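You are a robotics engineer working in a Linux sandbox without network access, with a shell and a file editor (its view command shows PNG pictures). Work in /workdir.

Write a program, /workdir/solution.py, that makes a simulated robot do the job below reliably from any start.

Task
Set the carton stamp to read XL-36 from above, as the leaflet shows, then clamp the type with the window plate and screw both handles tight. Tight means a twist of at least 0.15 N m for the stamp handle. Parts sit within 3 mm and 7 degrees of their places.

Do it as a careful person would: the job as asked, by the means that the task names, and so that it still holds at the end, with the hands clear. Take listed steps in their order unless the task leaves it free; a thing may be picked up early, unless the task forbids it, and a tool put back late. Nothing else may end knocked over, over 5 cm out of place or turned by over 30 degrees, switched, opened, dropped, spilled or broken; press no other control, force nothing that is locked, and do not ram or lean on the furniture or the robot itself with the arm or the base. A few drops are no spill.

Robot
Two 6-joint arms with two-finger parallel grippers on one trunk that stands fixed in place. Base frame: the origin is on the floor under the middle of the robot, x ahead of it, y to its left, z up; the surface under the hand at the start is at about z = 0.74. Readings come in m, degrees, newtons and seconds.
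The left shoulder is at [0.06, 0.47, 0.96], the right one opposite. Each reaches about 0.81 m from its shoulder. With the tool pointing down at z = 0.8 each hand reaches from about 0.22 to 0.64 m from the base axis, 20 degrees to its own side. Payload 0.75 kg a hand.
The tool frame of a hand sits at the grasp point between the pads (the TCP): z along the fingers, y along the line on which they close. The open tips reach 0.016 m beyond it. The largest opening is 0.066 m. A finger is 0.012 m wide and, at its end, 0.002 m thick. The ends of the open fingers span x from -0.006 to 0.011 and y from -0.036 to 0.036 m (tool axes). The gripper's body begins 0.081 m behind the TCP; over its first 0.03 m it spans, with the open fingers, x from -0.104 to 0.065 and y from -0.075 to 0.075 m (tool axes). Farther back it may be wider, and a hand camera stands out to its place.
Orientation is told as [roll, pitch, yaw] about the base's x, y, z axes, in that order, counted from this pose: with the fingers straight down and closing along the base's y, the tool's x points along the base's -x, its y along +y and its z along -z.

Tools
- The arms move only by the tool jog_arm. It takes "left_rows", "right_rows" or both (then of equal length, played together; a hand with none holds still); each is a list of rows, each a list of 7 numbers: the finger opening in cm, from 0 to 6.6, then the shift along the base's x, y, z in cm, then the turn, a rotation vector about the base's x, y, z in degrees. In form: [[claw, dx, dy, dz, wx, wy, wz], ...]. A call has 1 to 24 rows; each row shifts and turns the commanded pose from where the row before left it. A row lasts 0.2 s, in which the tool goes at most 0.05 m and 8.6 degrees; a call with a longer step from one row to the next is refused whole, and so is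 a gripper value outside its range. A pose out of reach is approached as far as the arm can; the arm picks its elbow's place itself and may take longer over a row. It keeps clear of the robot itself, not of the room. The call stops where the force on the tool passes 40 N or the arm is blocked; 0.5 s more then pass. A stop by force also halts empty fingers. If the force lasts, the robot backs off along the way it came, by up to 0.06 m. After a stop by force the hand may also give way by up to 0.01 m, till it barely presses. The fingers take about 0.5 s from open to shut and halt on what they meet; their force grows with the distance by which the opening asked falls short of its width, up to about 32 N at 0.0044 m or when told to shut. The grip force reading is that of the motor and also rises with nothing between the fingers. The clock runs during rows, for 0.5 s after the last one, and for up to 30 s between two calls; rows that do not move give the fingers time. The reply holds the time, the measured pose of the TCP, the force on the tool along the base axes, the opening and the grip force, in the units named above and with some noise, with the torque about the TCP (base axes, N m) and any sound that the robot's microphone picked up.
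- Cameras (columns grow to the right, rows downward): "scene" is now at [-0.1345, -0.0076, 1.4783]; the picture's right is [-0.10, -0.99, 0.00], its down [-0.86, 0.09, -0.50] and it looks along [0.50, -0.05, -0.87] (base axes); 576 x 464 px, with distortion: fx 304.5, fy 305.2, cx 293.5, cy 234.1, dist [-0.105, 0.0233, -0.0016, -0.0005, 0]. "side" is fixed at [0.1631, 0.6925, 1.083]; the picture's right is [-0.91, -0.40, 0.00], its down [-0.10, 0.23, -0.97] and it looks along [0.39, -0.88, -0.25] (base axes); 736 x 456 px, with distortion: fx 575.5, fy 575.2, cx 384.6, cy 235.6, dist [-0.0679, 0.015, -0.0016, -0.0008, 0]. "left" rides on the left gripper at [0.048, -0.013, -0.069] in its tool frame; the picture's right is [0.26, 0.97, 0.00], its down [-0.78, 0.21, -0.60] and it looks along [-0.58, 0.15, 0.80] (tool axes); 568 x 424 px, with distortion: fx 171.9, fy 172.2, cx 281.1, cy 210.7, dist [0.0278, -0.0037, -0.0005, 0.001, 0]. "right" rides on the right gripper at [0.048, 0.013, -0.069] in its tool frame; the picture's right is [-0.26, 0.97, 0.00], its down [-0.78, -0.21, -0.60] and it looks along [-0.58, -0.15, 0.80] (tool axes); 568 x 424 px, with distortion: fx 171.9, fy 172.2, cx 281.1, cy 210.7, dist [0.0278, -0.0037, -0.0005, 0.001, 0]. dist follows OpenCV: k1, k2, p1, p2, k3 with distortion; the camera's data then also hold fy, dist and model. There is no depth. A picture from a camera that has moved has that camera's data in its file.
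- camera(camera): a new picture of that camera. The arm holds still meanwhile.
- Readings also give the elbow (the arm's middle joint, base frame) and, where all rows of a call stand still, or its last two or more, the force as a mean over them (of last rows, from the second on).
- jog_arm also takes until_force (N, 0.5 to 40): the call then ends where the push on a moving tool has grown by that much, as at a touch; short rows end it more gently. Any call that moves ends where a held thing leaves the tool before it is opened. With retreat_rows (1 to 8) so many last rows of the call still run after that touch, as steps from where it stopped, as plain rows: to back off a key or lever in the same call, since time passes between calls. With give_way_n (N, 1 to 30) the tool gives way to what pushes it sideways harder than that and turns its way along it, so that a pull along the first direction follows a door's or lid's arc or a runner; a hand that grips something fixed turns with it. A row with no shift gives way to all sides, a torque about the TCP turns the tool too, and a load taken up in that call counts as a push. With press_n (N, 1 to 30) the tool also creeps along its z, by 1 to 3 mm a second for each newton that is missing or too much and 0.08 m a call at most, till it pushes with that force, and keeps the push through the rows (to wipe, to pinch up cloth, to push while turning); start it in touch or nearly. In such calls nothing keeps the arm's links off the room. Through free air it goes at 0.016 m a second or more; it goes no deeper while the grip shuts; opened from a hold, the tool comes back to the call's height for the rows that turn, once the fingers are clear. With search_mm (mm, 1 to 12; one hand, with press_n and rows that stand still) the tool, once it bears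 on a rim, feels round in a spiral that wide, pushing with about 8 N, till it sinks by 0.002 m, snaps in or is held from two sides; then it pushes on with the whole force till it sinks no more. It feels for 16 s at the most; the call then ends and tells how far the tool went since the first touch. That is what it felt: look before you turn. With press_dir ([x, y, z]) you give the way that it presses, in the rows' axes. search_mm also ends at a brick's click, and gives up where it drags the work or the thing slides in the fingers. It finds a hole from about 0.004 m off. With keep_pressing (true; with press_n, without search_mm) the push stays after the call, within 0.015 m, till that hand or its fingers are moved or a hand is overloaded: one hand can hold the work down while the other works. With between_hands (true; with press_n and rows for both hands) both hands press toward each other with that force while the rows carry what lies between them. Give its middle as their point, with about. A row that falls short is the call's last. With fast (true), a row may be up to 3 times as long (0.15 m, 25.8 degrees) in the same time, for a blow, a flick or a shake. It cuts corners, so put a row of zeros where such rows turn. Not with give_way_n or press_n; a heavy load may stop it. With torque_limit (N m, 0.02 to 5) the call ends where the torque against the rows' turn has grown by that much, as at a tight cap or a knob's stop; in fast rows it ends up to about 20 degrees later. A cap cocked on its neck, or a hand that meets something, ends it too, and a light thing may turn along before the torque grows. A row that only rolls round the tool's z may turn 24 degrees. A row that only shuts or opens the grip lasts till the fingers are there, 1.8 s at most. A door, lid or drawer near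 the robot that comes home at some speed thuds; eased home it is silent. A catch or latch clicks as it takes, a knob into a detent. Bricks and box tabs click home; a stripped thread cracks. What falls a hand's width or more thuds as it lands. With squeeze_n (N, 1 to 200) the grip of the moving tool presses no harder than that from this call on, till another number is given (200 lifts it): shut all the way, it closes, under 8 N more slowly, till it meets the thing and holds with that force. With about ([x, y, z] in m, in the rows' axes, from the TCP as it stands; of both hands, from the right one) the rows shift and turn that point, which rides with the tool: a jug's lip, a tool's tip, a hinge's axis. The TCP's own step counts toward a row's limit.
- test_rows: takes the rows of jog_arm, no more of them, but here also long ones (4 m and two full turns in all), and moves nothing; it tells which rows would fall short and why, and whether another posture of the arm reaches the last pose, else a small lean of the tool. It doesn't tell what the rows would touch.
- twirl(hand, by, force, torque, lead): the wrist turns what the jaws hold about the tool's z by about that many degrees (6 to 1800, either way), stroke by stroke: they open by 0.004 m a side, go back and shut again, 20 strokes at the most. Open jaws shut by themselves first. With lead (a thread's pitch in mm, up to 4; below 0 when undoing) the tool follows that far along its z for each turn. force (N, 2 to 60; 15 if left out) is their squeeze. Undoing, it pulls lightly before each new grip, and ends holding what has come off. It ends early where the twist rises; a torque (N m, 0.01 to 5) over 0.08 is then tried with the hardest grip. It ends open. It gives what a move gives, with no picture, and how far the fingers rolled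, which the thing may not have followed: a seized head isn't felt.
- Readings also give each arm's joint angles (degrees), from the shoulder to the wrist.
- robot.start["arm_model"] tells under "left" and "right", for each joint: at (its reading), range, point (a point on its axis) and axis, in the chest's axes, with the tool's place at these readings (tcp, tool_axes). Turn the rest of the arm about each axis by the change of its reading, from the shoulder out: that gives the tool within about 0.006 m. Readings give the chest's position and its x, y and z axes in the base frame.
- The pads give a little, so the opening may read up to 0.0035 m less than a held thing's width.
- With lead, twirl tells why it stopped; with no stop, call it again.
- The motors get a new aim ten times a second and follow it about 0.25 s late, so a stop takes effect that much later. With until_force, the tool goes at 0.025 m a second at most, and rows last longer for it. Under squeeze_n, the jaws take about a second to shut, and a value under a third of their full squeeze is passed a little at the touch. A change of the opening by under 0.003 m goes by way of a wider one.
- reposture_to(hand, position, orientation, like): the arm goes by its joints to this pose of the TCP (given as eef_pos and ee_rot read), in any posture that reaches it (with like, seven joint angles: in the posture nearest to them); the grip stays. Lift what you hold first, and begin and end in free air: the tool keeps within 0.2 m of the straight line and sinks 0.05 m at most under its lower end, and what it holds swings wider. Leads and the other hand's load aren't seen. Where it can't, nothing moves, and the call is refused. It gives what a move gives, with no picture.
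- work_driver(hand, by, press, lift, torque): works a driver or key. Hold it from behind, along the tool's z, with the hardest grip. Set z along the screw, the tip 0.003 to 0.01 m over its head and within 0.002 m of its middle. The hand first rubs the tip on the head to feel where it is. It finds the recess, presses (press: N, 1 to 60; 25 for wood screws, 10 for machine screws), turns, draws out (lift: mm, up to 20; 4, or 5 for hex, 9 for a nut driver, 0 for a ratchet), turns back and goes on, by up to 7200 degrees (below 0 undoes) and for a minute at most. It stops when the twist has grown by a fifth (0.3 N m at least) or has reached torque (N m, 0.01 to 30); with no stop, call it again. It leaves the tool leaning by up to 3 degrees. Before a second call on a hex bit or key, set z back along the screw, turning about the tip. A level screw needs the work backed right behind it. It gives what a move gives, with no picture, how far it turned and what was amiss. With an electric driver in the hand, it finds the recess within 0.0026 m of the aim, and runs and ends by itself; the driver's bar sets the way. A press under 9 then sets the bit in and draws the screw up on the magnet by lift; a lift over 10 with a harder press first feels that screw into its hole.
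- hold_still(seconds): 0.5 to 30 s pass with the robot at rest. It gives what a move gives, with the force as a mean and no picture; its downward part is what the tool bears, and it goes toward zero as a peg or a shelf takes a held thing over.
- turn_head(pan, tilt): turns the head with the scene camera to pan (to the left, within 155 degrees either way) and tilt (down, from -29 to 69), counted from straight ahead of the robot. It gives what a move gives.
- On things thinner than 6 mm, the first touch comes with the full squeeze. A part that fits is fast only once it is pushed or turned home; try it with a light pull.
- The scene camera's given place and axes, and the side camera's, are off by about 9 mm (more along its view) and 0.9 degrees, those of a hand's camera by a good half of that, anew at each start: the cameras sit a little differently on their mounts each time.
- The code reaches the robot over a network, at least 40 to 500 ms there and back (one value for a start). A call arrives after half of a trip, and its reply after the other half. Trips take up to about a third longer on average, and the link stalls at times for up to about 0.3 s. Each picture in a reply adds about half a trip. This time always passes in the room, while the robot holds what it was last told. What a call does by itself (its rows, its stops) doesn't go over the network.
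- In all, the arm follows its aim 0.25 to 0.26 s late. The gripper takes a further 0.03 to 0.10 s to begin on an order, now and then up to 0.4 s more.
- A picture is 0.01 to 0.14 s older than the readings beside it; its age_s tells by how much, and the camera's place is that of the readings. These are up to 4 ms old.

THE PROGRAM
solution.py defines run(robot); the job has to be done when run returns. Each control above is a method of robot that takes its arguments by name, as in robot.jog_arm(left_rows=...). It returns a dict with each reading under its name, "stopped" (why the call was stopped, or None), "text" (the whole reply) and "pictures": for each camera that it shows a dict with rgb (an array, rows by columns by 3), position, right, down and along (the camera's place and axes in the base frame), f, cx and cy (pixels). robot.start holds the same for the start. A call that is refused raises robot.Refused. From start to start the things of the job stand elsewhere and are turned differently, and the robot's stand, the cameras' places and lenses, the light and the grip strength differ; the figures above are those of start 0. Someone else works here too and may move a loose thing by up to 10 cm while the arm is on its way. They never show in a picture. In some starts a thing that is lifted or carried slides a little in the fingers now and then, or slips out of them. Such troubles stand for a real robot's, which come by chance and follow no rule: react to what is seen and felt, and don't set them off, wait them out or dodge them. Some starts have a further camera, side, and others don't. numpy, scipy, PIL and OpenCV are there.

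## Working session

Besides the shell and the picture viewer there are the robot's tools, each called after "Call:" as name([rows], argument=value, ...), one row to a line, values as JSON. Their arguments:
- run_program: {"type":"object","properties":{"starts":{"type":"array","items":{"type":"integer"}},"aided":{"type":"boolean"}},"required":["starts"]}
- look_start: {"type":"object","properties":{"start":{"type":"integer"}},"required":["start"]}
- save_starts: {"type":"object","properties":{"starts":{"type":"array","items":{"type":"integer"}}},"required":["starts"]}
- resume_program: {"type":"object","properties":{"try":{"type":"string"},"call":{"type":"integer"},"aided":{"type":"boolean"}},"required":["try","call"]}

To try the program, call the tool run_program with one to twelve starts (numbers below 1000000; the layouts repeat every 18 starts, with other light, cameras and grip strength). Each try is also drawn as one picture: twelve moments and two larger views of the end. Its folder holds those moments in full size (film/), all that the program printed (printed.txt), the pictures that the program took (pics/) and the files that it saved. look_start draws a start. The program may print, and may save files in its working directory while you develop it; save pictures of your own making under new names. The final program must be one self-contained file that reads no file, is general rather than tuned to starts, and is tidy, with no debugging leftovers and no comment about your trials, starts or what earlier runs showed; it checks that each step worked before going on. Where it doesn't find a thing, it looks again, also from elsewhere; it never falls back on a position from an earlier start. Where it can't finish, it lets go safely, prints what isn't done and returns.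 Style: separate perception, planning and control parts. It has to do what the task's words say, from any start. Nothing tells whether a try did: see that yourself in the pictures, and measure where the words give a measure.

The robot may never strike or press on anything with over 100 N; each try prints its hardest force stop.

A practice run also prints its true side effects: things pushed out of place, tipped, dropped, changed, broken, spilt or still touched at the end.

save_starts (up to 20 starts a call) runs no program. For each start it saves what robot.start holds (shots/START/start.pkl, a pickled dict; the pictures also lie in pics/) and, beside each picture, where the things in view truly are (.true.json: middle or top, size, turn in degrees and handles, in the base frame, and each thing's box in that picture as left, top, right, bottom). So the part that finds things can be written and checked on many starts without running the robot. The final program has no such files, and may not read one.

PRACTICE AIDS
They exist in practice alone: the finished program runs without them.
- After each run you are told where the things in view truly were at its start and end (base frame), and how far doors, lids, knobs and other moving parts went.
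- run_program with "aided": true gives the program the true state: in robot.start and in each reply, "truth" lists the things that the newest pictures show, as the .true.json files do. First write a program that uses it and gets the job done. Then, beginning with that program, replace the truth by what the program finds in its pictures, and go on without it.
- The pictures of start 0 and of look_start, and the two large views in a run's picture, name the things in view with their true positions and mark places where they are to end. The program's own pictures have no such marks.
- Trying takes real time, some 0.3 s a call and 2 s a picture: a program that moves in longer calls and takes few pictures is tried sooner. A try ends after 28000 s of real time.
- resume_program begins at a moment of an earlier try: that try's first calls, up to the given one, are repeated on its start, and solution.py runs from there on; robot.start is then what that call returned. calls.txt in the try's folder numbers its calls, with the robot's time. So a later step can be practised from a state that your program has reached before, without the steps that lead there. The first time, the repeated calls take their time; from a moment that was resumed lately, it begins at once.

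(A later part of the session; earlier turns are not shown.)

Call:
run_program(starts=[0], aided=true)

```text
start 0: the program ran to its end; ended at 12 s after 15 calls; force stops 0; side effects: none; picture: runs/003_start0/film.png
truly, at the start (base frame, m): letter x type middle [0.446, 0.059, 0.767], turned 155.0 degrees; letter l type middle [0.637, 0.067, 0.767], turned -38.0 degrees; dash type middle [0.459, -0.103, 0.767], turned 97.0 degrees; figure three type middle [0.389, 0.217, 0.767], turned 41.0 degrees; figure six type middle [0.519, 0.259, 0.756], turned 48.0 degrees; window plate middle [0.64, -0.09, 0.763], turned -90.0 degrees; stamp handle middle [0.525, -0.284, 0.764], turned -86.0 degrees; stamp handle middle [0.493, -0.22, 0.775], turned 104.0 degrees; figure two type middle [0.455, 0.12, 0.767], turned -90.0 degrees; figure four type middle [0.535, 0.12, 0.767], turned -90.0 degrees; stamp frame middle [0.52, -0.02, 0.775], turned -90.0 degrees; letter m type middle [0.615, 0.12, 0.767], turned -90.0 degrees; stamp board middle [0.54, -0.02, 0.75], turned -90.0 degrees
truly, at the end (base frame, m): letter x type middle [0.446, 0.059, 0.767], turned 155.0 degrees; letter l type middle [0.637, 0.067, 0.767], turned -38.0 degrees; dash type middle [0.459, -0.103, 0.767], turned 97.0 degrees; figure three type middle [0.389, 0.217, 0.767], turned 41.0 degrees; figure six type middle [0.519, 0.259, 0.756], turned 48.0 degrees; window plate middle [0.64, -0.09, 0.763], turned -90.0 degrees; stamp handle middle [0.525, -0.284, 0.764], turned -86.0 degrees; stamp handle middle [0.493, -0.22, 0.775], turned 104.0 degrees; figure four type middle [0.535, 0.12, 0.767], turned -90.0 degrees; figure two type middle [0.455, 0.12, 0.767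], turned -90.0 degrees; letter m type middle [0.615, 0.12, 0.767], turned -90.0 degrees; stamp frame middle [0.52, -0.02, 0.775], turned -90.0 degrees; stamp board middle [0.54, -0.02, 0.75], turned -90.0 degrees; stamp leaflet middle [0.818, -0.02, 0.873], turned -91.0 degrees
0, 0.0], [0.0, 1.0, 0.0], [0.0, 0.0, 1.0]], 'head pan, tilt': [-6.0, 60.1]} []
{'stopped': None, 'text': 'left hand would fall short: row 1 (row 1: joint 2 at its end (1 is at the shoulder); short by 0.247 m and 0.0 degrees; no clear posture reaches the last pose from here)', 'left hand would fall short': 'row 1 (row 1: joint 2 at its end (1 is at the shoulder); short by 0.247 m and 0.0 degrees; no clear posture reaches the last pose from here)', 'truth': [{'name': 'letter x type', 'centre': [0.446, 0.059, 0.767], 'size': [0.022, 0.032, 0.032], 'yaw': 155.0, 'tilt': 0, 'foot_top_z': [0.751, 0.783]}, {'name': 'letter l type', 'centre': [0.637, 0.067, 0.767], 'size': [0.018, 0.032, 0.032], 'yaw': -38.0, 'tilt': 0, 'foot_top_z': [0.751, 0.783]}, {'name': 'dash type', 'centre': [0.459, -0.103, 0.767], 'size': [0.013, 0.032, 0.032], 'yaw': 97.0, 'tilt': 0, 'foot_top_z': [0.751, 0.783]}, {'name': 'figure three type', 'centre': [0.389, 0.217, 0.767], 'size': [0.019, 0.032, 0.032], 'yaw': 41.0, 'tilt': 0, 'foot_top_z': [0.751, 0.783]}, {'name': 'figure six type', 'centre': [0.519, 0.259, 0.756], 'size': [0.02, 0.032, 0.032], 'yaw': 48.0, 'tilt': 0, 'foot_top_z': [0.74, 0.772]}, {'name': 'window plate', 'centre': [0.64, -0.09, 0.763], 'size': [0.17, 0.042, 0.005], 'yaw': -90.0, 'tilt': 0, 'foot_top_z': [0.761, 0.766]}, {'name': 'stamp handle', 'centre': [0.525, -0.284, 0.764], 'size': [0.032, 0.032, 0.049], 'yaw': -86.0, 'tilt': 0, 'foot_top_z': [0.74, 0.789]}, {'name': 'stamp handle', 'centre': [0.493, -0.22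, 0.775], 'size': [0.032, 0.032, 0.049], 'yaw': 104.0, 'tilt': 0, 'foot_top_z': [0.751, 0.8]}, {'name': 'figure four type', 'centre': [0.535, 0.12, 0.767], 'size': [0.024, 0.032, 0.032], 'yaw': -90.0, 'tilt': 0, 'foot_top_z': [0.751, 0.783]}, {'name': 'figure two type', 'centre': [0.455, 0.12, 0.767], 'size': [0.017, 0.032, 0.032], 'yaw': -90.0, 'tilt': 0, 'foot_top_z': [0.751, 0.783]}, {'name': 'letter m type', 'centre': [0.615, 0.12, 0.767], 'size': [0.025, 0.032, 0.032], 'yaw': -90.0, 'tilt': 0, 'foot_top_z': [0.751, 0.783]}, {'name': 'stamp frame', 'centre': [0.52, -0.02, 0.775], 'size': [0.18, 0.054, 0.049], 'yaw': -90.0, 'tilt': 0, 'foot_top_z': [0.751, 0.8]}, {'name': 'stamp board', 'centre': [0.54, -0.02, 0.75], 'size': [0.49, 0.32, 0.021], 'yaw': -90.0, 'tilt': 0, 'foot_top_z': [0.74, 0.761]}, {'name': 'stamp leaflet', 'centre': [0.818, -0.02, 0.873], 'size': [0.42, 0.193, 0.265], 'yaw': -91.0, 'tilt': 0, 'foot_top_z': [0.74, 1.005]}], 'pictures': {}}
```

```bash
cd /workdir; ls -R runs/003_start0; cat runs/003_start0/calls.txt; cut -c1-900 runs/003_start0/printed.txt | head -30
```

```text
runs/003_start0:
calls.txt
film
film.png
pics
printed.txt
solution.py
x.pkl

runs/003_start0/film:
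00_0s.png
01_0s.png
02_5s.png
03_5s.png
04_5s.png
05_5s.png
06_10s.png
07_10s.png
08_10s.png
09_10s.png
10_12s.png
11_12s.png

runs/003_start0/pics:
000_left.json
000_left.png
000_right.json
000_right.png
000_scene.json
000_scene.png
000_side.json
000_side.png
003_left.json
003_left.png
006_left.json
006_left.png
008_left.json
008_left.png
010_left.json
010_left.png
012_left.json
012_left.png
015_left.json
015_left.png
1 2.2 s jog_arm
2 4.1 s jog_arm
3 4.2 s camera
4 5.0 s jog_arm
5 5.1 s camera
6 5.9 s jog_arm
7 6.0 s camera
8 6.8 s jog_arm
9 6.9 s camera
10 8.6 s jog_arm
11 8.7 s camera
12 10.1 s jog_arm
13 10.1 s camera
14 11.7 s hold_still
15 11.8 s test_rows
/workdir/runs/003_start0 3.13.15 (main, Aug  5 2026, 12:25:43) [GCC 15.3.0] ['.link', 'solution.py', 'printed.txt', 'pics'] True 2
['Refused', '_answer', '_n', 'start']
[{'name': 'letter x type', 'centre': [0.446, 0.059, 0.767], 'size': [0.022, 0.032, 0.032], 'yaw': 155.0, 'tilt': 0, 'foot_top_z': [0.751, 0.783]}, {'name': 'letter l type', 'centre': [0.637, 0.067, 0.767], 'size': [0.018, 0.032, 0.032], 'yaw': -38.0, 'tilt': 0, 'foot_top_z': [0.751, 0.783]}, {'name': 'dash type', 'centre': [0.459, -0.103, 0.767], 'size': [0.013, 0.032, 0.032], 'yaw': 97.0, 'tilt': 0, 'foot_top_z': [0.751, 0.783]}, {'name': 'figure three type', 'centre': [0.389, 0.217, 0.767], 'size': [0.019, 0.032, 0.032], 'yaw': 41.0, 'tilt': 0, 'foot_top_z': [0.751, 0.783]}, {'name': 'figure six type', 'centre': [0.519, 0.259, 0.756], 'size': [0.02, 0.032, 0.032], 'yaw': 48.0, 'tilt': 0, 'foot_top_z': [0.74, 0.772]}, {'name': 'window plate', 'centre': [0.64, -0.09, 0.763], 'size': [0.17, 0.042, 0.005], 'yaw': -90.0, 'tilt': 0, 'foot_top_z': [0.761, 0.766]}, {'name': 'stamp handle', 'ce
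GO right [0.35, -0.35, 1.0] [0, 0, 0] real 0.9761338233947754
{'stopped': None, 'time': 2.2, 'left_eef_pos': [0.3913, 0.1435, 0.9654], 'left_ee_rot': [0.6, 0.7, -0.2], 'left_ft_force': [1.1, -1.0, 1.0], 'left_torque': [0.22, 0.08, 0.03], 'left_width': 0.066, 'left_finger_force': 0.1, 'left_joint angles': [44.6, 23.1, 0.0, 76.0, 0.1, 81.9, 44.3], 'left_elbow': [0.183, 0.349, 1.2129], 'right_eef_pos': [0.3494, -0.3497, 1.0012], 'right_ee_rot': [0.2, 0.7, -0.2], 'right_ft_force': [8.5, 4.3, 2.0], 'right_torque': [-0.14, 0.12, 0.02], 'right_width': 0.066, 'right_finger_force': 0.1, 'right_joint angles': [22.3, -7.0, 0.0, 109.4, 0.5, 78.3, 22.3], 'right_elbow': [0.0811, -0.4621, 1.2651], "right joints allow a turn about the tool's z of": [150.0, -190.0], 'chest position': [-0.0001, -0.0, 0.9599], 'chest axes': [[1.0, 0.0, 0.0], [0.0, 1.0, 0.0], [0.0, 0.0, 1.0]], 'head pan, tilt': [-6.0, 60.1]} []
time: 2.2
left_eef_pos: [0.3913, 0.1435, 0.9654]
left_ee_rot: [0.6, 0.7, -0.2]
left_ft_force: [1.1, -1.0, 1.0]
left_torque: [0.22, 0.08, 0.03]
left_width: 0.066
left_finger_force: 0.1
left_joint angles: [44.6, 23.1, 0.0, 76.0, 0.1, 81.9, 44.3]
left_elbow: [0.183, 0.349, 1.2129]
right_eef_pos: [0.3494, -0.3497, 1.0012]
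right_ee_rot: [0.2, 0.7, -0.2]
right_ft_force: [8.5, 4.3, 2.0]
right_torque: [-0.14, 0.12, 0.02]
right_width: 0.066
right_finger_force: 0.1
right_joint angles: [22.3, -7.0, 0.0, 109.4, 0.5, 78.3, 22.3]
right_elbow: [0.0811, -0.4621, 1.2651]
right joints allow a turn about the tool's z of: [150.0, -190.0]
chest position: [-0.0001, -0.0, 0.9599]
chest axes: [[1.0, 0.0, 0.0], [0.0, 1.0, 0.0], [0.0, 0.0, 1.0]]
head pan, tilt: [-6.0, 60.1]
GO left [0.45, -0.02, 0.9] [0, 0, 0] real 1.0372931957244873
{'stopped': None, 'time': 4.1, 'left_eef_pos': [0.4341, 0.0211, 0.9149], 'left_ee_rot': [0.3, 0.1, -0.1], 'left_ft_force': [-4.9, 6.3, -0.1], 'left_torque': [-0.22, -0.04, -0.04], 'left_width': 0.066, 'left_finger_force': 0.1, 'left_joint angles': [50.2, 62.1, 0.0, 15.0, -0.1, 103.3, 50.0], 'left_elbow': [0.247, 0.2449, 1.0479], 'left hand out of reach, approached as far as the arm can': 'row 6 (row 6: the arm is stretched; short by 0.019 m and 0.0 degrees)', 'right_eef_pos': [0.3491, -0.3497, 1.0009], 'right_ee_rot': [0.3, 0.7, -0.1], 'right_ft_force': [7.5, 3.7, 1.9], 'right_torque': [-0.17, 0.13, -0.01], 'right_width': 0.066, 'right_finger_force': 0.1, 'right_joint angles': [22.3, -7.1, 0.0, 109.5, 0.6, 78.2, 22.2], 'right_elbow': [0.0798, -0.4622, 1.265], "left joints allow a turn about the tool's z of": [220.0, -120.0], 'chest position': [-0.0001, -0.0, 0.9599], 'chest axes': [[1.0,
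cam 0.73075270652771
{'stopped': None, 'taken': ''} ['left']
```

```bash
cd /workdir; grep -o "^GO.*\|'left_eef_pos[^]]*]\|'left_ee_rot[^]]*]\|'left_joint angles[^]]*]\|'left hand out[^)]*)" runs/003_start0/printed.txt | tr '\n' ' ' | sed 's/GO/\nGO/g'; python3 -c "
import cv2,numpy as np
ims=[cv2.imread(f'runs/003_start0/pics/{i:03d}_left.png') for i in (3,6,8,10,12,15)]
cv2.imwrite('tmp/a.png',np.vstack([np.hstack(ims[:3]),np.hstack(ims[3:])]))
"
```

```text
GO right [0.35, -0.35, 1.0] [0, 0, 0] real 0.9761338233947754 'left_eef_pos': [0.3913, 0.1435, 0.9654] 'left_ee_rot': [0.6, 0.7, -0.2] 'left_joint angles': [44.6, 23.1, 0.0, 76.0, 0.1, 81.9, 44.3] 
GO left [0.45, -0.02, 0.9] [0, 0, 0] real 1.0372931957244873 'left_eef_pos': [0.4341, 0.0211, 0.9149] 'left_ee_rot': [0.3, 0.1, -0.1] 'left_joint angles': [50.2, 62.1, 0.0, 15.0, -0.1, 103.3, 50.0] 'left hand out of reach, approached as far as the arm can': 'row 6 (row 6: the arm is stretched; short by 0.019 m and 0.0 degrees) 
GO left [0.5, -0.02, 0.84] [0, 0, 0] real 0.5295238494873047 'left_eef_pos': [0.4337, 0.0216, 0.8972] 'left_ee_rot': [1.5, 1.1, -0.1] 'left_joint angles': [50.2, 65.6, 0.0, 11.5, -0.1, 104.8, 50.0] 'left hand out of reach, approached as far as the arm can': 'row 1 (row 1: the arm is stretched; short by 0.025 m and 0.0 degrees) 
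GO left [0.62, -0.02, 0.9] [0, -25, 0] real 0.5125741958618164 'left_eef_pos': [0.4358, 0.0199, 0.8992] 'left_ee_rot': [0.9, 0.4, -0.1] 'left_joint angles': [50.2, 65.6, 0.0, 11.1, -0.3, 104.3, 50.0] 'left hand out of reach, approached as far as the arm can': 'row 1 (row 1: the arm is stretched; short by 0.025 m and 3.0 degrees) 
GO left [0.62, -0.09, 0.82] [0, 0, 0] real 0.42743682861328125 'left_eef_pos': [0.4355, 0.0206, 0.8956] 'left_ee_rot': [1.2, 0.7, -0.1] 'left_joint angles': [50.2, 65.8, 0.0, 11.4, -0.3, 104.2, 50.0] 'left hand out of reach, approached as far as the arm can': 'row 1 (row 1: the arm is stretched; short by 0.028 m and 0.0 degrees) 
GO left [0.5, 0.12, 0.83] [0, 0, 0] real 0.8215868473052979 'left_eef_pos': [0.5014, 0.1244, 0.8359] 'left_ee_rot': [-0.4, 0.1, 0.5] 'left_joint angles': [37.9, 50.1, 0.0, 53.5, 0.4, 76.2, 38.3] 
GO left [0.5, 0.12, 0.83] [0, 0, 0] real 0.5587441921234131 'left_eef_pos': [0.4999, 0.1196, 0.8354] 'left_ee_rot': [-0.7, -0.3, -0.3] 'left_joint angles': [38.4, 50.1, 0.0, 53.6, 0.4, 75.5, 38.0] 'left_eef_pos': [0.4993, 0.1199, 0.8348] 'left_ee_rot': [-0.7, -0.3, -0.2] 'left_joint angles': [38.4, 50.1, 0.0, 53.8, 0.4, 75.4, 38.0] 
```

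View /workdir/tmp/a.png

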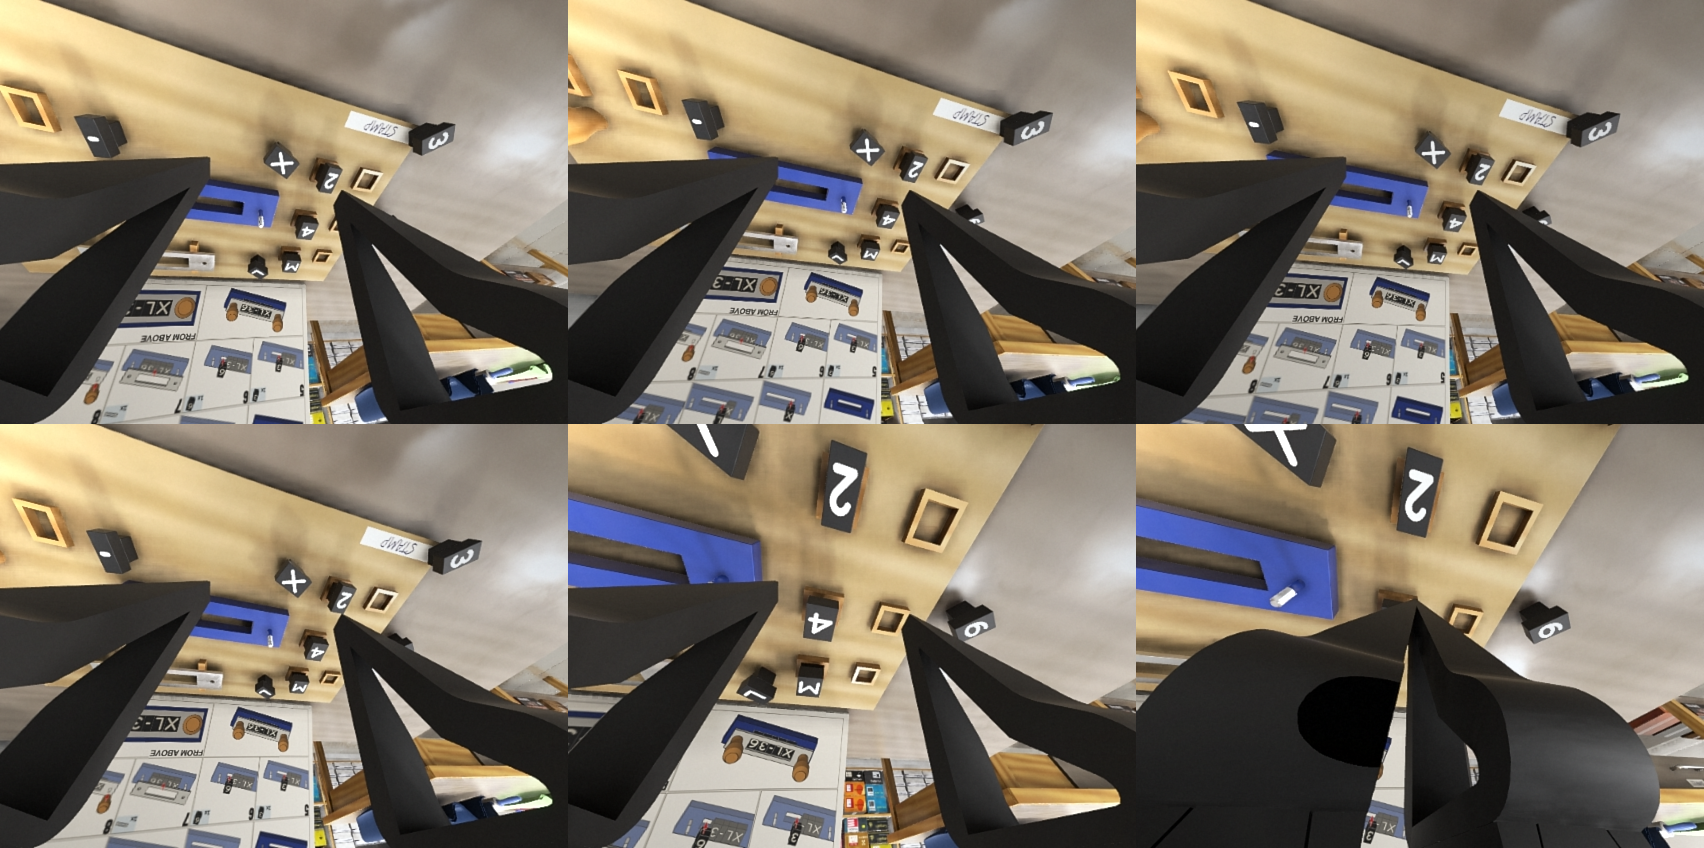

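```bash
cd /workdir; mkdir -p dev; cat > dev/kin0.py <<'EOF'
import numpy as np
from scipy.spatial.transform import Rotation as Rot
R0=np.diag([-1.,1.,-1.])
def rx(a): c,s=np.cos(a),np.sin(a); return np.array([[1,0,0],[0,c,-s],[0,s,c]])
def ry(a): c,s=np.cos(a),np.sin(a); return np.array([[c,0,s],[0,1,0],[-s,0,c]])
def rz(a): c,s=np.cos(a),np.sin(a); return np.array([[c,-s,0],[s,c,0],[0,0,1]])
L1=np.hypot(0.3,0.06); A1=np.arctan2(0.06,0.3); L2=0.3; L3=0.1997
SG={'right':1.,'left':-1.}
def shoulder(h): return np.array([0.06,-0.47*SG[h],0.96])
def fk(h,q):
    s=SG[h]; q=np.asarray(q)
    Ra=rz(s*q[0])@ry(q[1]); e=shoulder(h)+Ra@np.array([0.06,0,0.3])
    Rb=Ra@ry(q[2]); w=e+Rb@np.array([0,0,L2])
    R=Rb@rz(s*q[3])@ry(q[4])@rz(s*q[5])
    return w+R[:,2]*L3,R
def ik(h,p,R):
    s=SG[h]; d=p-R[:,2]*L3-shoulder(h); r=np.linalg.norm(d)
    if r>L1+L2-1e-4: return None
    q0=np.arctan2(d[1],d[0]); el=np.arccos((r*r-L1*L1-L2*L2)/(2*L1*L2))
    a=np.arctan2(np.hypot(d[0],d[1]),d[2])-np.arctan2(L2*np.sin(el),L1+L2*np.cos(el))
    q1=a-A1; q2=el+A1
    M=(rz(q0)@ry(q1+q2)).T@R
    q4=np.arccos(np.clip(M[2,2],-1,1)); q3=np.arctan2(M[1,2],M[0,2]); q5=np.arctan2(M[2,1],-M[2,0])
    return np.array([s*q0,q1,q2,s*q3,q4,s*q5])
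def rd(r,h):
    return np.array(r[h+'_eef_pos']),Rot.from_euler('xyz',r[h+'_ee_rot'],degrees=True).as_matrix()@R0
def rq(r,h): return np.radians(np.array(r[h+'_joint angles'])[[0,1,3,4,5,6]])
def tool(az,tilt,roll):
    """wrist offset toward azimuth az, tilt from vertical; roll 0: camera on the low side"""
    az,tilt,roll=np.radians([az,tilt,roll])
    return rz(az+np.pi)@ry(-tilt)@R0@rz(roll)
if __name__=='__main__':
    import pickle
    for s in range(3):
        st=pickle.load(open(f'/workdir/shots/{s}/start.pkl','rb'))
        for h in SG:
            q=np.radians(np.array(st['arm_model'][h]['at'])[[0,1,3,4,5,6]]); p,R=fk(h,q); p2,R2=rd(st,h)
            print(np.round((p-p2)*1e3,2),np.round(Rot.from_matrix(R@R2.T).as_rotvec(degrees=True),2),np.round(np.degrees(ik(h,p2,R2)-q),2))
            c=st['pictures'][h]; print('  cam',np.round(R.T@(c['position']-p),4),np.round(R.T@c['right'],3),np.round(R.T@c['down'],3),np.round(R.T@c['along'],3),c['f'],c['cx'],c['cy'],c['dist'])
    print(tool(0,30,0))
EOF
python3 dev/kin0.py
```

```text
[ 0.22  0.56 -0.17] [-0.01  0.04  0.06] [-0.01 -0.15  0.18 -0.03 -0.07  0.05]
  cam [ 0.0479  0.012  -0.0691] [-0.257  0.967  0.   ] [-0.776 -0.206 -0.596] [-0.576 -0.153  0.803] 171.9 281.1 210.7 [ 0.0278 -0.0037 -0.0005  0.001   0.    ]
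[ 0.28 -0.32 -0.02] [ 0.04  0.04 -0.01] [-0.   -0.13  0.2   0.   -0.13  0.  ]
  cam [ 0.0486 -0.0124 -0.0695] [0.257 0.966 0.   ] [-0.776  0.206 -0.596] [-0.576  0.153  0.803] 171.9 281.1 210.7 [ 0.0278 -0.0037 -0.0005  0.001   0.    ]
[0.15 0.32 0.05] [-0.03  0.09  0.02] [-0.   -0.12  0.18 -0.04 -0.15  0.02]
  cam [ 0.0483  0.0124 -0.069 ] [-0.256  0.967  0.001] [-0.775 -0.205 -0.598] [-0.578 -0.154  0.801] 171.9 281.1 210.7 [ 0.0278 -0.0037 -0.0005  0.001   0.    ]
[ 0.09 -0.22 -0.08] [ 0.03  0.06 -0.08] [ 0.01 -0.1   0.14 -0.03 -0.09  0.08]
  cam [ 0.0477 -0.0119 -0.0696] [0.257 0.967 0.002] [-0.775  0.207 -0.597] [-0.578  0.152  0.802] 171.9 281.1 210.7 [ 0.0278 -0.0037 -0.0005  0.001   0.    ]
[ 0.03  0.18 -0.13] [-0.04  0.05  0.02] [-0.   -0.07  0.07 -0.02 -0.06  0.02]
  cam [ 0.0481  0.0124 -0.0691] [-0.255  0.967  0.   ] [-0.776 -0.205 -0.597] [-0.577 -0.152  0.802] 171.9 281.1 210.7 [ 0.0278 -0.0037 -0.0005  0.001   0.    ]
[ 0.13 -0.45 -0.06] [ 0.04  0.06 -0.07] [-0.01 -0.14  0.2  -0.02 -0.12  0.05]
  cam [ 0.0475 -0.0118 -0.0695] [0.259 0.966 0.   ] [-0.775  0.207 -0.597] [-0.577  0.154  0.802] 171.9 281.1 210.7 [ 0.0278 -0.0037 -0.0005  0.001   0.    ]
[[ 8.66025404e-01 -1.22464680e-16 -5.00000000e-01]
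 [-1.06057524e-16 -1.00000000e+00  6.12323400e-17]
 [-5.00000000e-01  0.00000000e+00 -8.66025404e-01]]
```

```bash
cd /workdir; sed -i 's/0.3,0.06)/0.3,0.05955)/; s/arctan2(0.06,0.3)/arctan2(0.05955,0.3)/; s/np.array(\[0.06,0,0.3\])/np.array([0.05955,0,0.3])/; s/L3=0.1997/L3=0.19974/' dev/kin0.py; python3 dev/kin0.py | grep -v cam | head -4
cat > dev/xp.py <<'EOF'
import sys; sys.path.insert(0,'/workdir/dev')
from kin0 import *
import pickle, time
class X:
    def __init__(s,robot):
        s.robot=robot; s.r=robot.start; s.cmd={h:rd(s.r,h) for h in SG}; s.log=[]; s.claw={'left':6.6,'right':6.6}; s.n=0
    def call(s,name,**k):
        r=getattr(s.robot,name)(**k); s.n+=1
        if 'left_eef_pos' in r: s.r=r
        s.log.append((name,k,{a:b for a,b in r.items() if a not in('text',)},{h:s.cmd[h] for h in SG}))
        if r.get('stopped'): print('STOP',r['stopped'])
        for a in r:
            if 'reach' in a: print(a,r[a])
        return r
    def rows(s,h,poses,**k):
        p,R=s.cmd[h]; rows=[]
        for p1,R1 in poses:
            rows.append([s.claw[h],*map(float,(p1-p)*100),*map(float,Rot.from_matrix(R1@R.T).as_rotvec(degrees=True))]); p,R=p1,R1
        s.cmd[h]=(p,R)
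        for i in range(0,len(rows),24): r=s.call('jog_arm',**{h+'_rows':rows[i:i+24]},**k)
        return r
    def go(s,h,p,R,step=0.03,rebase=True):
        p=np.array(p,float)
        if rebase: s.cmd[h]=rd(s.r,h)
        q0=rq(s.r,h); q1=ik(h,p,R)
        assert q1 is not None and q1[1]<np.radians(69) and abs(q1[5])<np.radians(172),(p,None if q1 is None else np.degrees(q1))
        pa,Ra=s.cmd[h]
        P=[fk(h,q0+(q1-q0)*t) for t in np.linspace(0,1,50)]
        dl=sum(np.linalg.norm(P[i+1][0]-P[i][0]) for i in range(49)); da=sum(Rot.from_matrix(P[i+1][1]@P[i][1].T).magnitude() for i in range(49))
        n=int(max(1,np.ceil(dl/step),np.ceil(np.degrees(da)/6.5)))
        poses=[]
        for t in np.arange(1,n+1)/n:
            pp,RR=fk(h,q0+(q1-q0)*t); pp[2]=max(pp[2],min(pa[2],p[2])); poses.append((pp,RR))
        poses[-1]=(p,R)
        return s.rows(h,poses)
    def err(s,h):
        p,R=rd(s.r,h); pc,Rc=s.cmd[h]
        return np.round((p-pc)*1e3,1),np.round(Rot.from_matrix(R@Rc.T).as_rotvec(degrees=True),1),s.r[h+'_ft_force']
    def pic(s,c): return s.call('camera',camera=c)['pictures'][c]
    def save(s,n='log.pkl'): pickle.dump((s.robot.start,s.log),open(n,'wb'))
def aim(h,target,az,tilt,roll,dist):
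    """tool pose whose camera looks at target (a point above the fingers in the image) from dist"""
    R=tool(az,tilt,roll); c=np.array([0.048,0.012*SG[h],-0.069])
    d=np.array([-0.25,-0.1*SG[h],0.96]); d/=np.linalg.norm(d)
    return np.array(target)-R@(c+d*dist),R
EOF
cat > solution.py <<'EOF'
import sys; sys.path.insert(0,'/workdir/dev')
from xp import *
def run(robot):
    x=X(robot); rng=np.random.default_rng(1)
    x.go('left',[0.3,0.3,0.95],tool(0,0,0+180))
    for h in ['right','left']:
        k=0
        while k<26:
            tg=np.array([rng.uniform(0.42,0.62),rng.uniform(-0.25,0.08) if h=='right' else rng.uniform(-0.08,0.22),0.76])
            az=np.degrees(np.arctan2(*(shoulder(h)-tg)[[1,0]]))+rng.uniform(-50,50)
            p,R=aim(h,tg,az,rng.uniform(5,40),rng.uniform(-180,180),rng.uniform(0.14,0.22))
            q=ik(h,p,R)
            if q is None or q[2]<np.radians(35) or q[1]>np.radians(66) or abs(q[5])>np.radians(165) or p[2]<0.835 or p[0]>0.62: continue
            if min((p+R@np.array(c))[2] for c in [(-.104,.03,-.09),(-.104,-.03,-.09),(.065,.075,-.08),(.065,-.075,-.08),(0,.04,.016),(0,-.04,.016)])<0.82: continue
            pp,RR=rd(x.r,h)
            x.go(h,p+[0,0,0.03],R); x.go(h,p,R); print(h,k,*x.err(h)); x.pic(h); k+=1
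        x.go(h,[0.3,-0.3*SG[h],0.95],tool(0,0,180))
    x.pic('scene'); x.pic('side')
    x.save()
EOF
```

```text
[-0.06  0.22 -0.1 ] [-0.01  0.04  0.06] [-0.01 -0.06  0.06 -0.03 -0.04  0.05]
[-0.02 -0.02  0.11] [ 0.04  0.04 -0.01] [-0.   -0.04  0.09  0.   -0.1   0.  ]
[-0.18  0.03  0.1 ] [-0.03  0.09  0.02] [-0.   -0.04  0.07 -0.04 -0.12  0.02]
[-0.11  0.15  0.03] [ 0.03  0.06 -0.08] [ 0.01 -0.    0.01 -0.03 -0.06  0.08]
```

Call:
run_program(starts=[0])

```text
start 0: the program crashed; ended at 61 s after 42 calls; force stops 0; side effects: none; picture: runs/004_start0/film.png
truly, at the start (base frame, m): letter x type middle [0.446, 0.059, 0.767], turned 155.0 degrees; letter l type middle [0.637, 0.067, 0.767], turned -38.0 degrees; dash type middle [0.459, -0.103, 0.767], turned 97.0 degrees; figure three type middle [0.389, 0.217, 0.767], turned 41.0 degrees; figure six type middle [0.519, 0.259, 0.756], turned 48.0 degrees; window plate middle [0.64, -0.09, 0.763], turned -90.0 degrees; stamp handle middle [0.525, -0.284, 0.764], turned -86.0 degrees; stamp handle middle [0.493, -0.22, 0.775], turned 104.0 degrees; figure two type middle [0.455, 0.12, 0.767], turned -90.0 degrees; figure four type middle [0.535, 0.12, 0.767], turned -90.0 degrees; stamp frame middle [0.52, -0.02, 0.775], turned -90.0 degrees; letter m type middle [0.615, 0.12, 0.767], turned -90.0 degrees; stamp board middle [0.54, -0.02, 0.75], turned -90.0 degrees
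truly, at the end (base frame, m): letter x type middle [0.446, 0.059, 0.767], turned 155.0 degrees; letter l type middle [0.637, 0.067, 0.767], turned -38.0 degrees; dash type middle [0.459, -0.103, 0.767], turned 97.0 degrees; figure three type middle [0.389, 0.217, 0.767], turned 41.0 degrees; figure six type middle [0.519, 0.259, 0.756], turned 48.0 degrees; window plate middle [0.64, -0.09, 0.763], turned -90.0 degrees; stamp handle middle [0.525, -0.284, 0.764], turned -86.0 degrees; stamp handle middle [0.493, -0.22, 0.775], turned 104.0 degrees; stamp frame middle [0.52, -0.02, 0.775], turned -90.0 degrees; stamp board middle [0.54, -0.02, 0.75], turned -90.0 degrees; figure two type middle [0.455, 0.12, 0.767], turned -90.0 degrees; figure four type middle [0.535, 0.12, 0.767], turned -90.0 degrees; letter m type middle [0.615, 0.12, 0.767], turned -90.0 degrees
right 0 [1.  3.5 5.1] [ 0.5 -0.5  0.6] [1.3, 1.7, 3.5]
right 1 [-1.3 -0.5  5.5] [ 0.2 -0.4 -0.4] [4.6, 3.7, 0.9]
right 2 [ 0.4 -1.  10.5] [ 0.3 -1.2  0. ] [0.8, 0.6, 3.5]
right 3 [3.  0.7 5.2] [ 0.2 -0.2 -0.3] [0.9, 1.2, 3.7]
right 4 [ 0.1 -1.1  3.3] [ 0.  -0.2 -0.1] [9.7, 4.6, -1.3]
right 5 [2.4 2.5 6.8] [ 0.4 -0.7  0.2] [1.3, 0.7, 3.2]
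right 6 [1.5 0.3 6.1] [-0.3 -0.5 -0.3] [0.7, 0.3, 4.1]
right 7 [2.  0.5 5.6] [ 0.2 -0.4  0. ] [1.1, 0.7, 4.3]
right 8 [-1.2 -0.7  0.7] [ 0.2  0.2 -0.1] [10.9, 6.4, -3.6]
right 9 [ 0.1  1.8 10.2] [ 0.9 -0.6  0.1] [1.4, 1.2, 3.0]
right 10 [-0.5  2.7  5.1] [ 0.4 -0.3  0.2] [0.6, 1.8, 4.0]
right 11 [0.2 0.8 5.2] [ 0.1 -1.   0.5] [5.9, 3.9, -3.4]
right 12 [-0.1  1.7 11.3] [ 1.  -0.4  0. ] [0.5, 1.2, 4.6]
Traceback (most recent call last):
  File "solution.py", line 16, in run
    x.go(h,p+[0,0,0.03],R); x.go(h,p,R); print(h,k,*x.err(h)); x.pic(h); k+=1
    ~~~~^^^^^^^^^^^^^^^^^^
  File "/workdir/dev/xp.py", line 35, in go
    return s.rows(h,poses)
           ~~~~~~^^^^^^^^^
  File "/workdir/dev/xp.py", line 20, in rows
    for i in range(0,len(rows),24): r=s.call('jog_arm',**{h+'_rows':rows[i:i+24]},**k)
                                      ~~~~~~^^^^^^^^^^^^^^^^^^^^^^^^^^^^^^^^^^^^^^^^^^
  File "/workdir/dev/xp.py", line 8, in call
    r=getattr(s.robot,name)(**k); s.n+=1
Refused: row 7 steps farther than a row can; nothing moved
```

```bash
cd /workdir; python3 - <<'EOF'
s=open('dev/xp.py').read()
s=s.replace("""            rows.append([s.claw[h],*map(float,(p1-p)*100),*map(float,Rot.from_matrix(R1@R.T).as_rotvec(degrees=True))]); p,R=p1,R1
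""","""            d=(p1-p)*100; w=Rot.from_matrix(R1@R.T).as_rotvec(degrees=True); n=int(max(1,np.ceil(np.linalg.norm(d)/4.9),np.ceil(np.linalg.norm(w)/8.4)))
            rows+=[[s.claw[h],*map(float,d/n),*map(float,w/n)]]*n; p,R=p1,R1
""")
open('dev/xp.py','w').write(s)
EOF
```

```text
(no output)
```

Call:
run_program(starts=[0], aided=true)

```text
start 0: the program ran to its end; ended at 283 s after 175 calls; force stops 0; side effects: none; picture: runs/005_start0/film.png
truly, at the start (base frame, m): letter x type middle [0.446, 0.059, 0.767], turned 155.0 degrees; letter l type middle [0.637, 0.067, 0.767], turned -38.0 degrees; dash type middle [0.459, -0.103, 0.767], turned 97.0 degrees; figure three type middle [0.389, 0.217, 0.767], turned 41.0 degrees; figure six type middle [0.519, 0.259, 0.756], turned 48.0 degrees; window plate middle [0.64, -0.09, 0.763], turned -90.0 degrees; stamp handle middle [0.525, -0.284, 0.764], turned -86.0 degrees; stamp handle middle [0.493, -0.22, 0.775], turned 104.0 degrees; figure two type middle [0.455, 0.12, 0.767], turned -90.0 degrees; figure four type middle [0.535, 0.12, 0.767], turned -90.0 degrees; stamp frame middle [0.52, -0.02, 0.775], turned -90.0 degrees; letter m type middle [0.615, 0.12, 0.767], turned -90.0 degrees; stamp board middle [0.54, -0.02, 0.75], turned -90.0 degrees
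truly, at the end (base frame, m): letter x type middle [0.446, 0.059, 0.767], turned 155.0 degrees; letter l type middle [0.637, 0.067, 0.767], turned -38.0 degrees; dash type middle [0.459, -0.103, 0.767], turned 97.0 degrees; figure three type middle [0.389, 0.217, 0.767], turned 41.0 degrees; figure six type middle [0.519, 0.259, 0.756], turned 48.0 degrees; window plate middle [0.64, -0.09, 0.763], turned -90.0 degrees; stamp handle middle [0.525, -0.284, 0.764], turned -86.0 degrees; stamp handle middle [0.503, -0.141, 0.766], turned 29.0 degrees; figure two type middle [0.455, 0.12, 0.767], turned -90.0 degrees; figure four type middle [0.535, 0.12, 0.767], turned -90.0 degrees; stamp frame middle [0.52, -0.02, 0.775], turned -90.0 degrees; letter m type middle [0.615, 0.12, 0.767], turned -90.0 degrees; stamp board middle [0.54, -0.02, 0.75], turned -90.0 degrees

right 9 [0.6 1.  9.8] [ 0.7 -0.9  0.6] [1.4, 1.0, 2.9]
right 10 [0.  2.8 4.5] [ 0.2 -0.3  0.1] [0.7, 1.9, 3.9]
right 11 [0.3 1.  6.3] [ 0.4 -0.2  0.4] [8.3, 6.0, -2.8]
right 12 [-0.3  0.5 11.1] [ 1.1 -0.4 -0.1] [0.5, 1.2, 4.6]
right 13 [1.1 1.  5.7] [ 0.5 -0.2 -0.1] [0.8, 0.8, 3.4]
right 14 [-1.6 -0.1  2.7] [-0.2 -0.   0.3] [8.5, 11.7, -3.5]
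right 15 [ 1.1 -1.8 -3.7] [-0.2  0.7 -0.8] [7.9, 2.5, 1.0]
right 16 [ 1.3 -2.1 -0.9] [-0.1  0.1 -0. ] [4.2, 6.4, 2.3]
right 17 [ 0.2  0.9 11.8] [ 0.7 -1.  -0.2] [0.2, 2.4, 3.8]
right 18 [2.2 2.3 5.7] [ 0.4 -0.  -0. ] [0.9, 0.0, 3.1]
right 19 [-1.2 -1.   8.5] [ 0.3 -0.7 -0.3] [0.8, 1.7, 4.7]
right 20 [3.3 1.9 4.6] [0.5 0.1 0.3] [1.1, 1.5, 3.1]
right 21 [3.1 0.6 5. ] [ 0.4 -0.1 -0.4] [0.8, 0.7, 3.8]
right 22 [ 0.8 -0.8 11.4] [ 0.6 -1.3 -0.1] [1.1, 1.4, 3.7]
right 23 [1.8 1.8 3.2] [ 0.6 -0.3 -0.3] [-0.7, -0.5, 2.7]
right 24 [-1.   1.9  8.6] [ 0.3 -0.4 -0.1] [6.3, 2.5, 0.4]
right 25 [ 1.4  0.4 13.7] [ 0.7 -0.8 -0.1] [0.3, 1.4, 3.7]
left 0 [ 1.7 -3.6  5.4] [-0.3 -0.7  0.2] [2.2, -0.5, 3.2]
left 1 [ 2.8 -2.2  6.4] [-0.6 -0.7 -0.4] [1.5, -1.0, 3.7]
left 2 [ 2.8 -0.4  5.5] [ 0.1 -0.4  0.2] [1.3, -1.0, 4.4]
left 3 [-0.7 -1.   2.4] [ 0.2 -0.1 -0.2] [11.8, -5.8, -2.4]
left 4 [ 2.4  2.6 10.8] [-0.7 -0.9  0.5] [0.7, -0.2, 4.7]
left 5 [ 2.1 -0.7  2.7] [-0.  -0.3 -0.1] [2.8, -2.3, 3.6]
left 6 [ -1.2   2.3 -13.4] [0.7 1.2 0.3] [19.7, -11.6, -2.0]
left 7 [0.7 1.2 7.9] [-0.4 -0.1 -0.1] [8.0, -8.4, -0.4]
left 8 [3.6 0.9 5. ] [-0.3 -0.4 -0.2] [0.5, 0.4, 3.5]
left 9 [-2.8 -1.3 -0.6] [-0.2 -0.   0. ] [14.1, -8.4, -3.2]
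left 10 [ 1.8 -0.1 16.3] [-1.2 -1.2 -0.1] [1.7, -0.5, 4.3]
left 11 [ 1.9 -0.5 12.3] [-0.6 -0.8 -0.1] [1.0, -1.2, 3.2]
left 12 [ 2.2 -3.   4.8] [-0.7 -0.3  0.4] [0.7, -0.8, 3.4]
left 13 [-0.8 -0.5 -2.9] [0.1 0.3 0.2] [6.2, -7.0, 0.5]
left 14 [-0.7  1.5  2.7] [0.4 0.3 0.1] [16.4, -14.8, -1.8]
left 15 [1.7 2.6 1.1] [0.  0.2 0.1] [15.7, -20.9, -0.8]
left 16 [-0.9 -0.1 12.4] [-1.  -1.  -0.2] [0.7, -0.3, 3.5]
left 17 [-1.4  1.3 -8.2] [0.4 0.8 0.3] [9.9, -9.9, -0.1]
left 18 [0.1 2.8 1.6] [0.3 0.3 0.1] [13.9, -9.6, -3.2]
left 19 [ -1.7   1.8 -16.8] [1.4 1.  0.2] [13.9, -17.8, -2.4]
left 20 [-1.9  1.5  4. ] [-0.1 -0.1 -0.4] [7.1, -6.2, -1.5]
left 21 [-0.1 -1.4 12.1] [-0.7 -1.   0.5] [-0.2, -1.1, 4.1]
left 22 [ 1.4 -0.8 10.8] [-1.3 -0.9  0.1] [0.5, -0.7, 3.8]
left 23 [ 2.  -1.6  4.9] [-0.1 -0.   0. ] [0.9, -0.9, 3.4]
left 24 [ 2.3 -2.2  5.8] [-0.5 -0.4 -0. ] [1.5, -1.3, 4.1]
left 25 [-0.7  0.1  3.6] [-0.1 -0.1 -0.2] [6.7, -7.4, -1.6]
```

```bash
cd /workdir; ls runs/005_start0/pics | grep png | wc -l;  python3 -c "
import cv2,numpy as np,glob
f=sorted(glob.glob('runs/005_start0/pics/*_right.png'))[1:]
ims=[cv2.imread(x) for x in f[:12]]
cv2.imwrite('tmp/a.png',np.vstack([np.hstack(ims[i*3:i*3+3]) for i in range(4)]))
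"
```

```text
58
```

View /workdir/tmp/a.png

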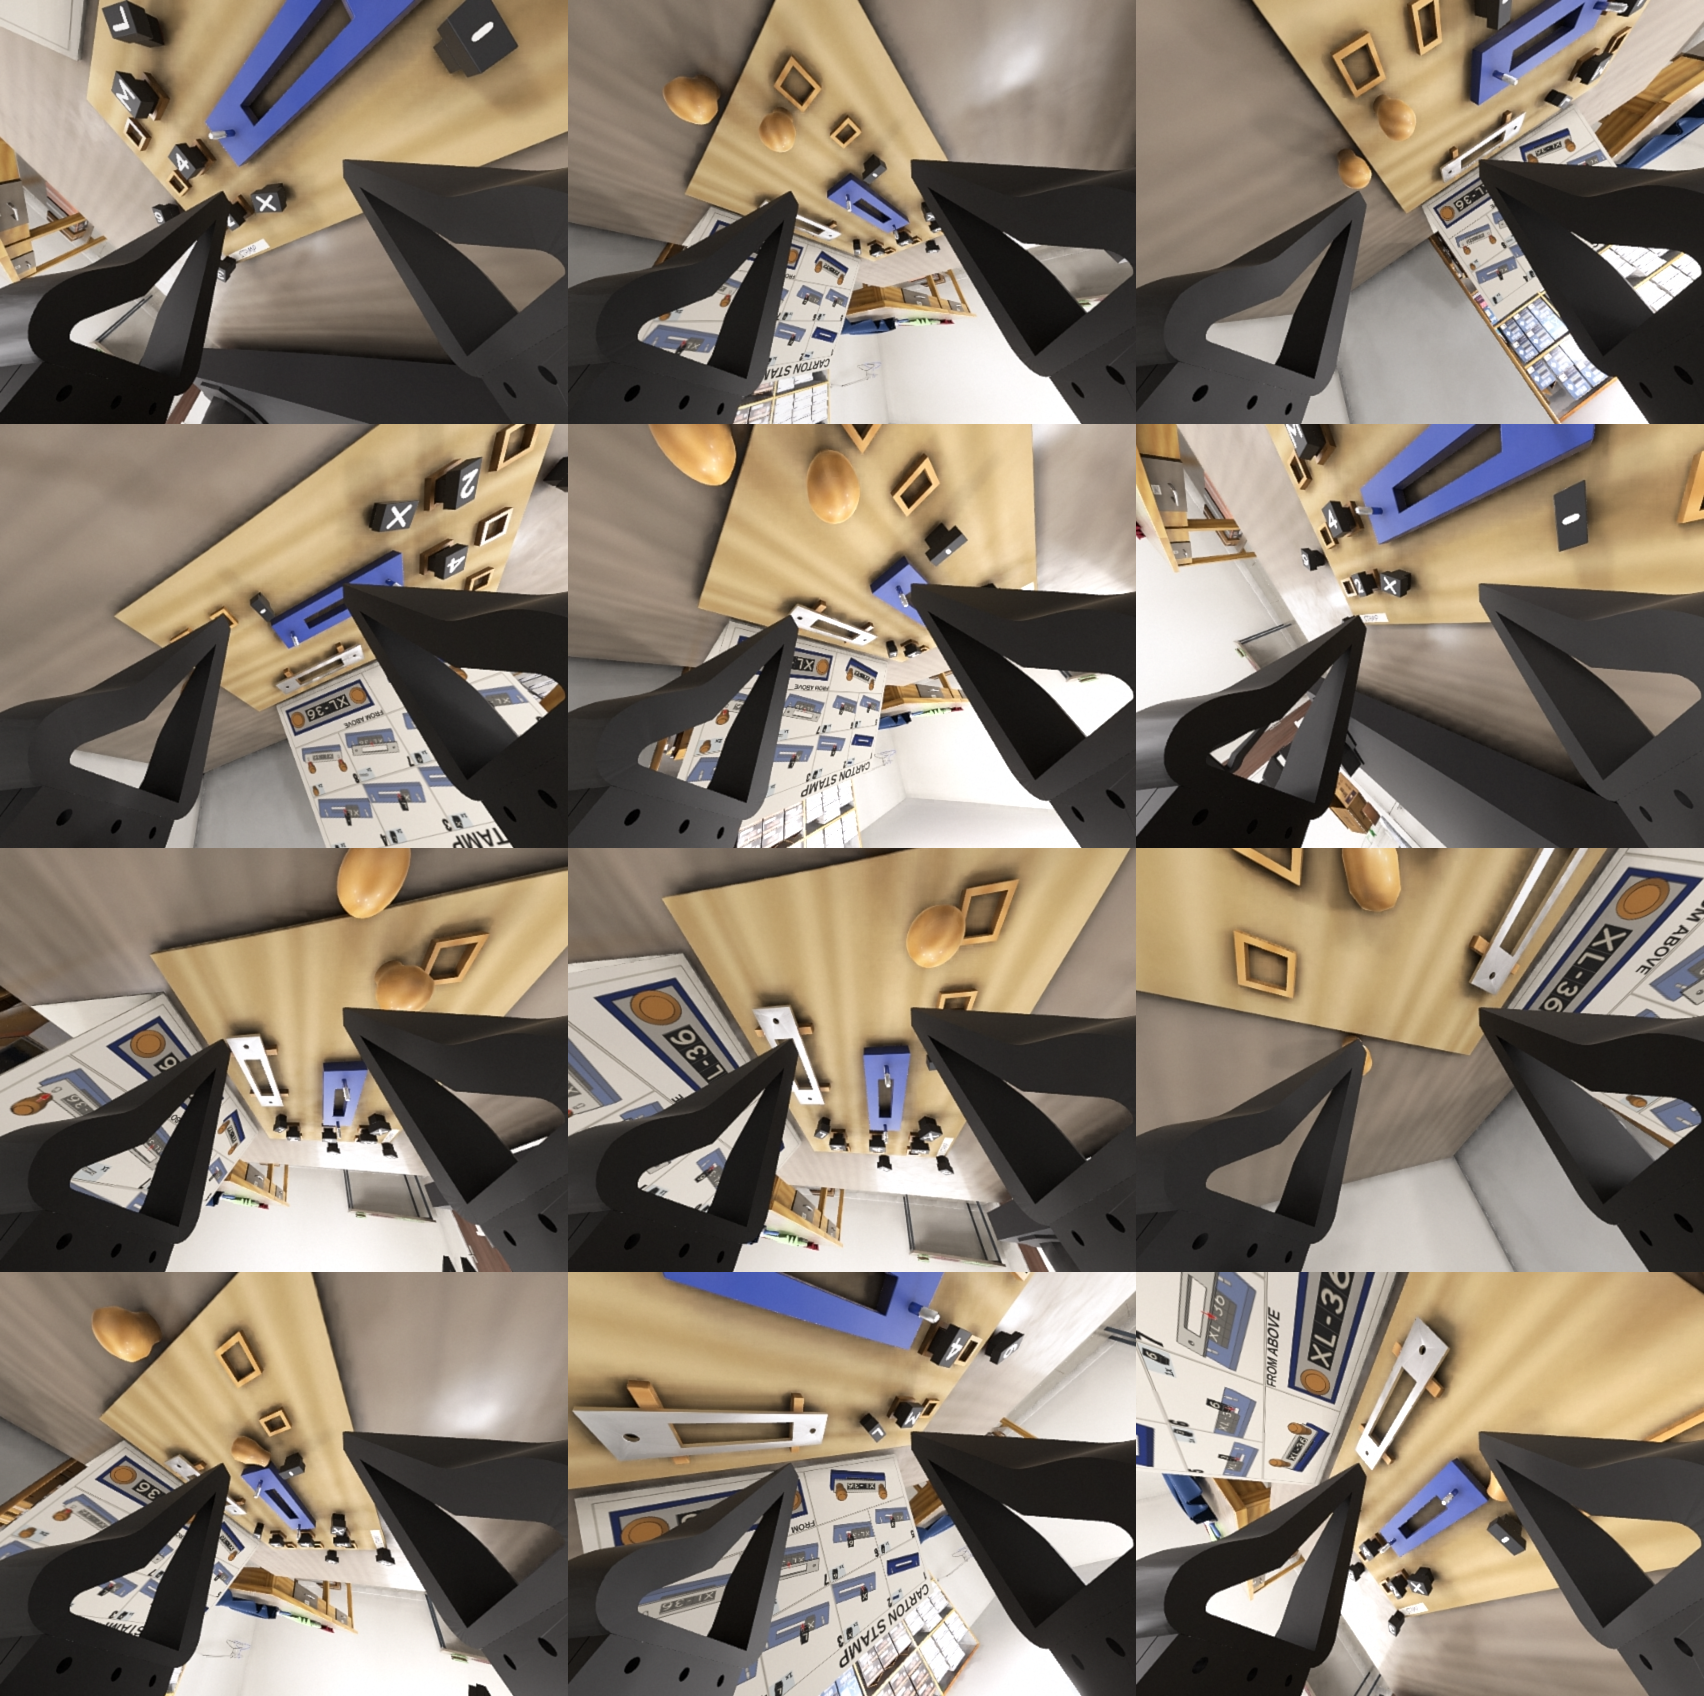

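```bash
cd /workdir; cat > solution.py <<'EOF'
import sys; sys.path.insert(0,'/workdir/dev')
from xp import *
def run(robot):
    x=X(robot); rng=np.random.default_rng(1)
    h='right'
    x.go('left',[0.3,0.3,0.95],tool(0,0,0+180),rebase=False)
    def rep(tag):
        qc=ik(h,*x.cmd[h]); q=ik(h,*rd(x.r,h))
        print(tag,'t=%.1f'%x.r['time'],'dq',np.round(np.degrees(q-qc),2),'q',np.round(np.degrees(q),2),*x.err(h))
    for p,R in [([0.52,-0.04,0.85],tool(-90,28,180)),([0.35,-0.2,0.82],tool(-90,0,180))]:
        x.go(h,np.array(p)+[0,0,0.03],R,rebase=False); rep('above')
        x.go(h,p,R,rebase=False); rep('at')
        for k in range(2): x.rows(h,[x.cmd[h]]*3); rep('zero')
        x.call('hold_still',seconds=5); rep('hold')
        for j in range(6):
            for d in [0.4,0.4,0.4,0.4,-0.4,-0.4,-0.4,-0.4,-0.4,0.4]:
                q=ik(h,*x.cmd[h]); q[j]+=np.radians(d*(1 if j<3 else 2)); x.rows(h,[fk(h,q)]); rep(f'j{j} {d:+}')
    x.save()
EOF
```

```text
(no output)
```

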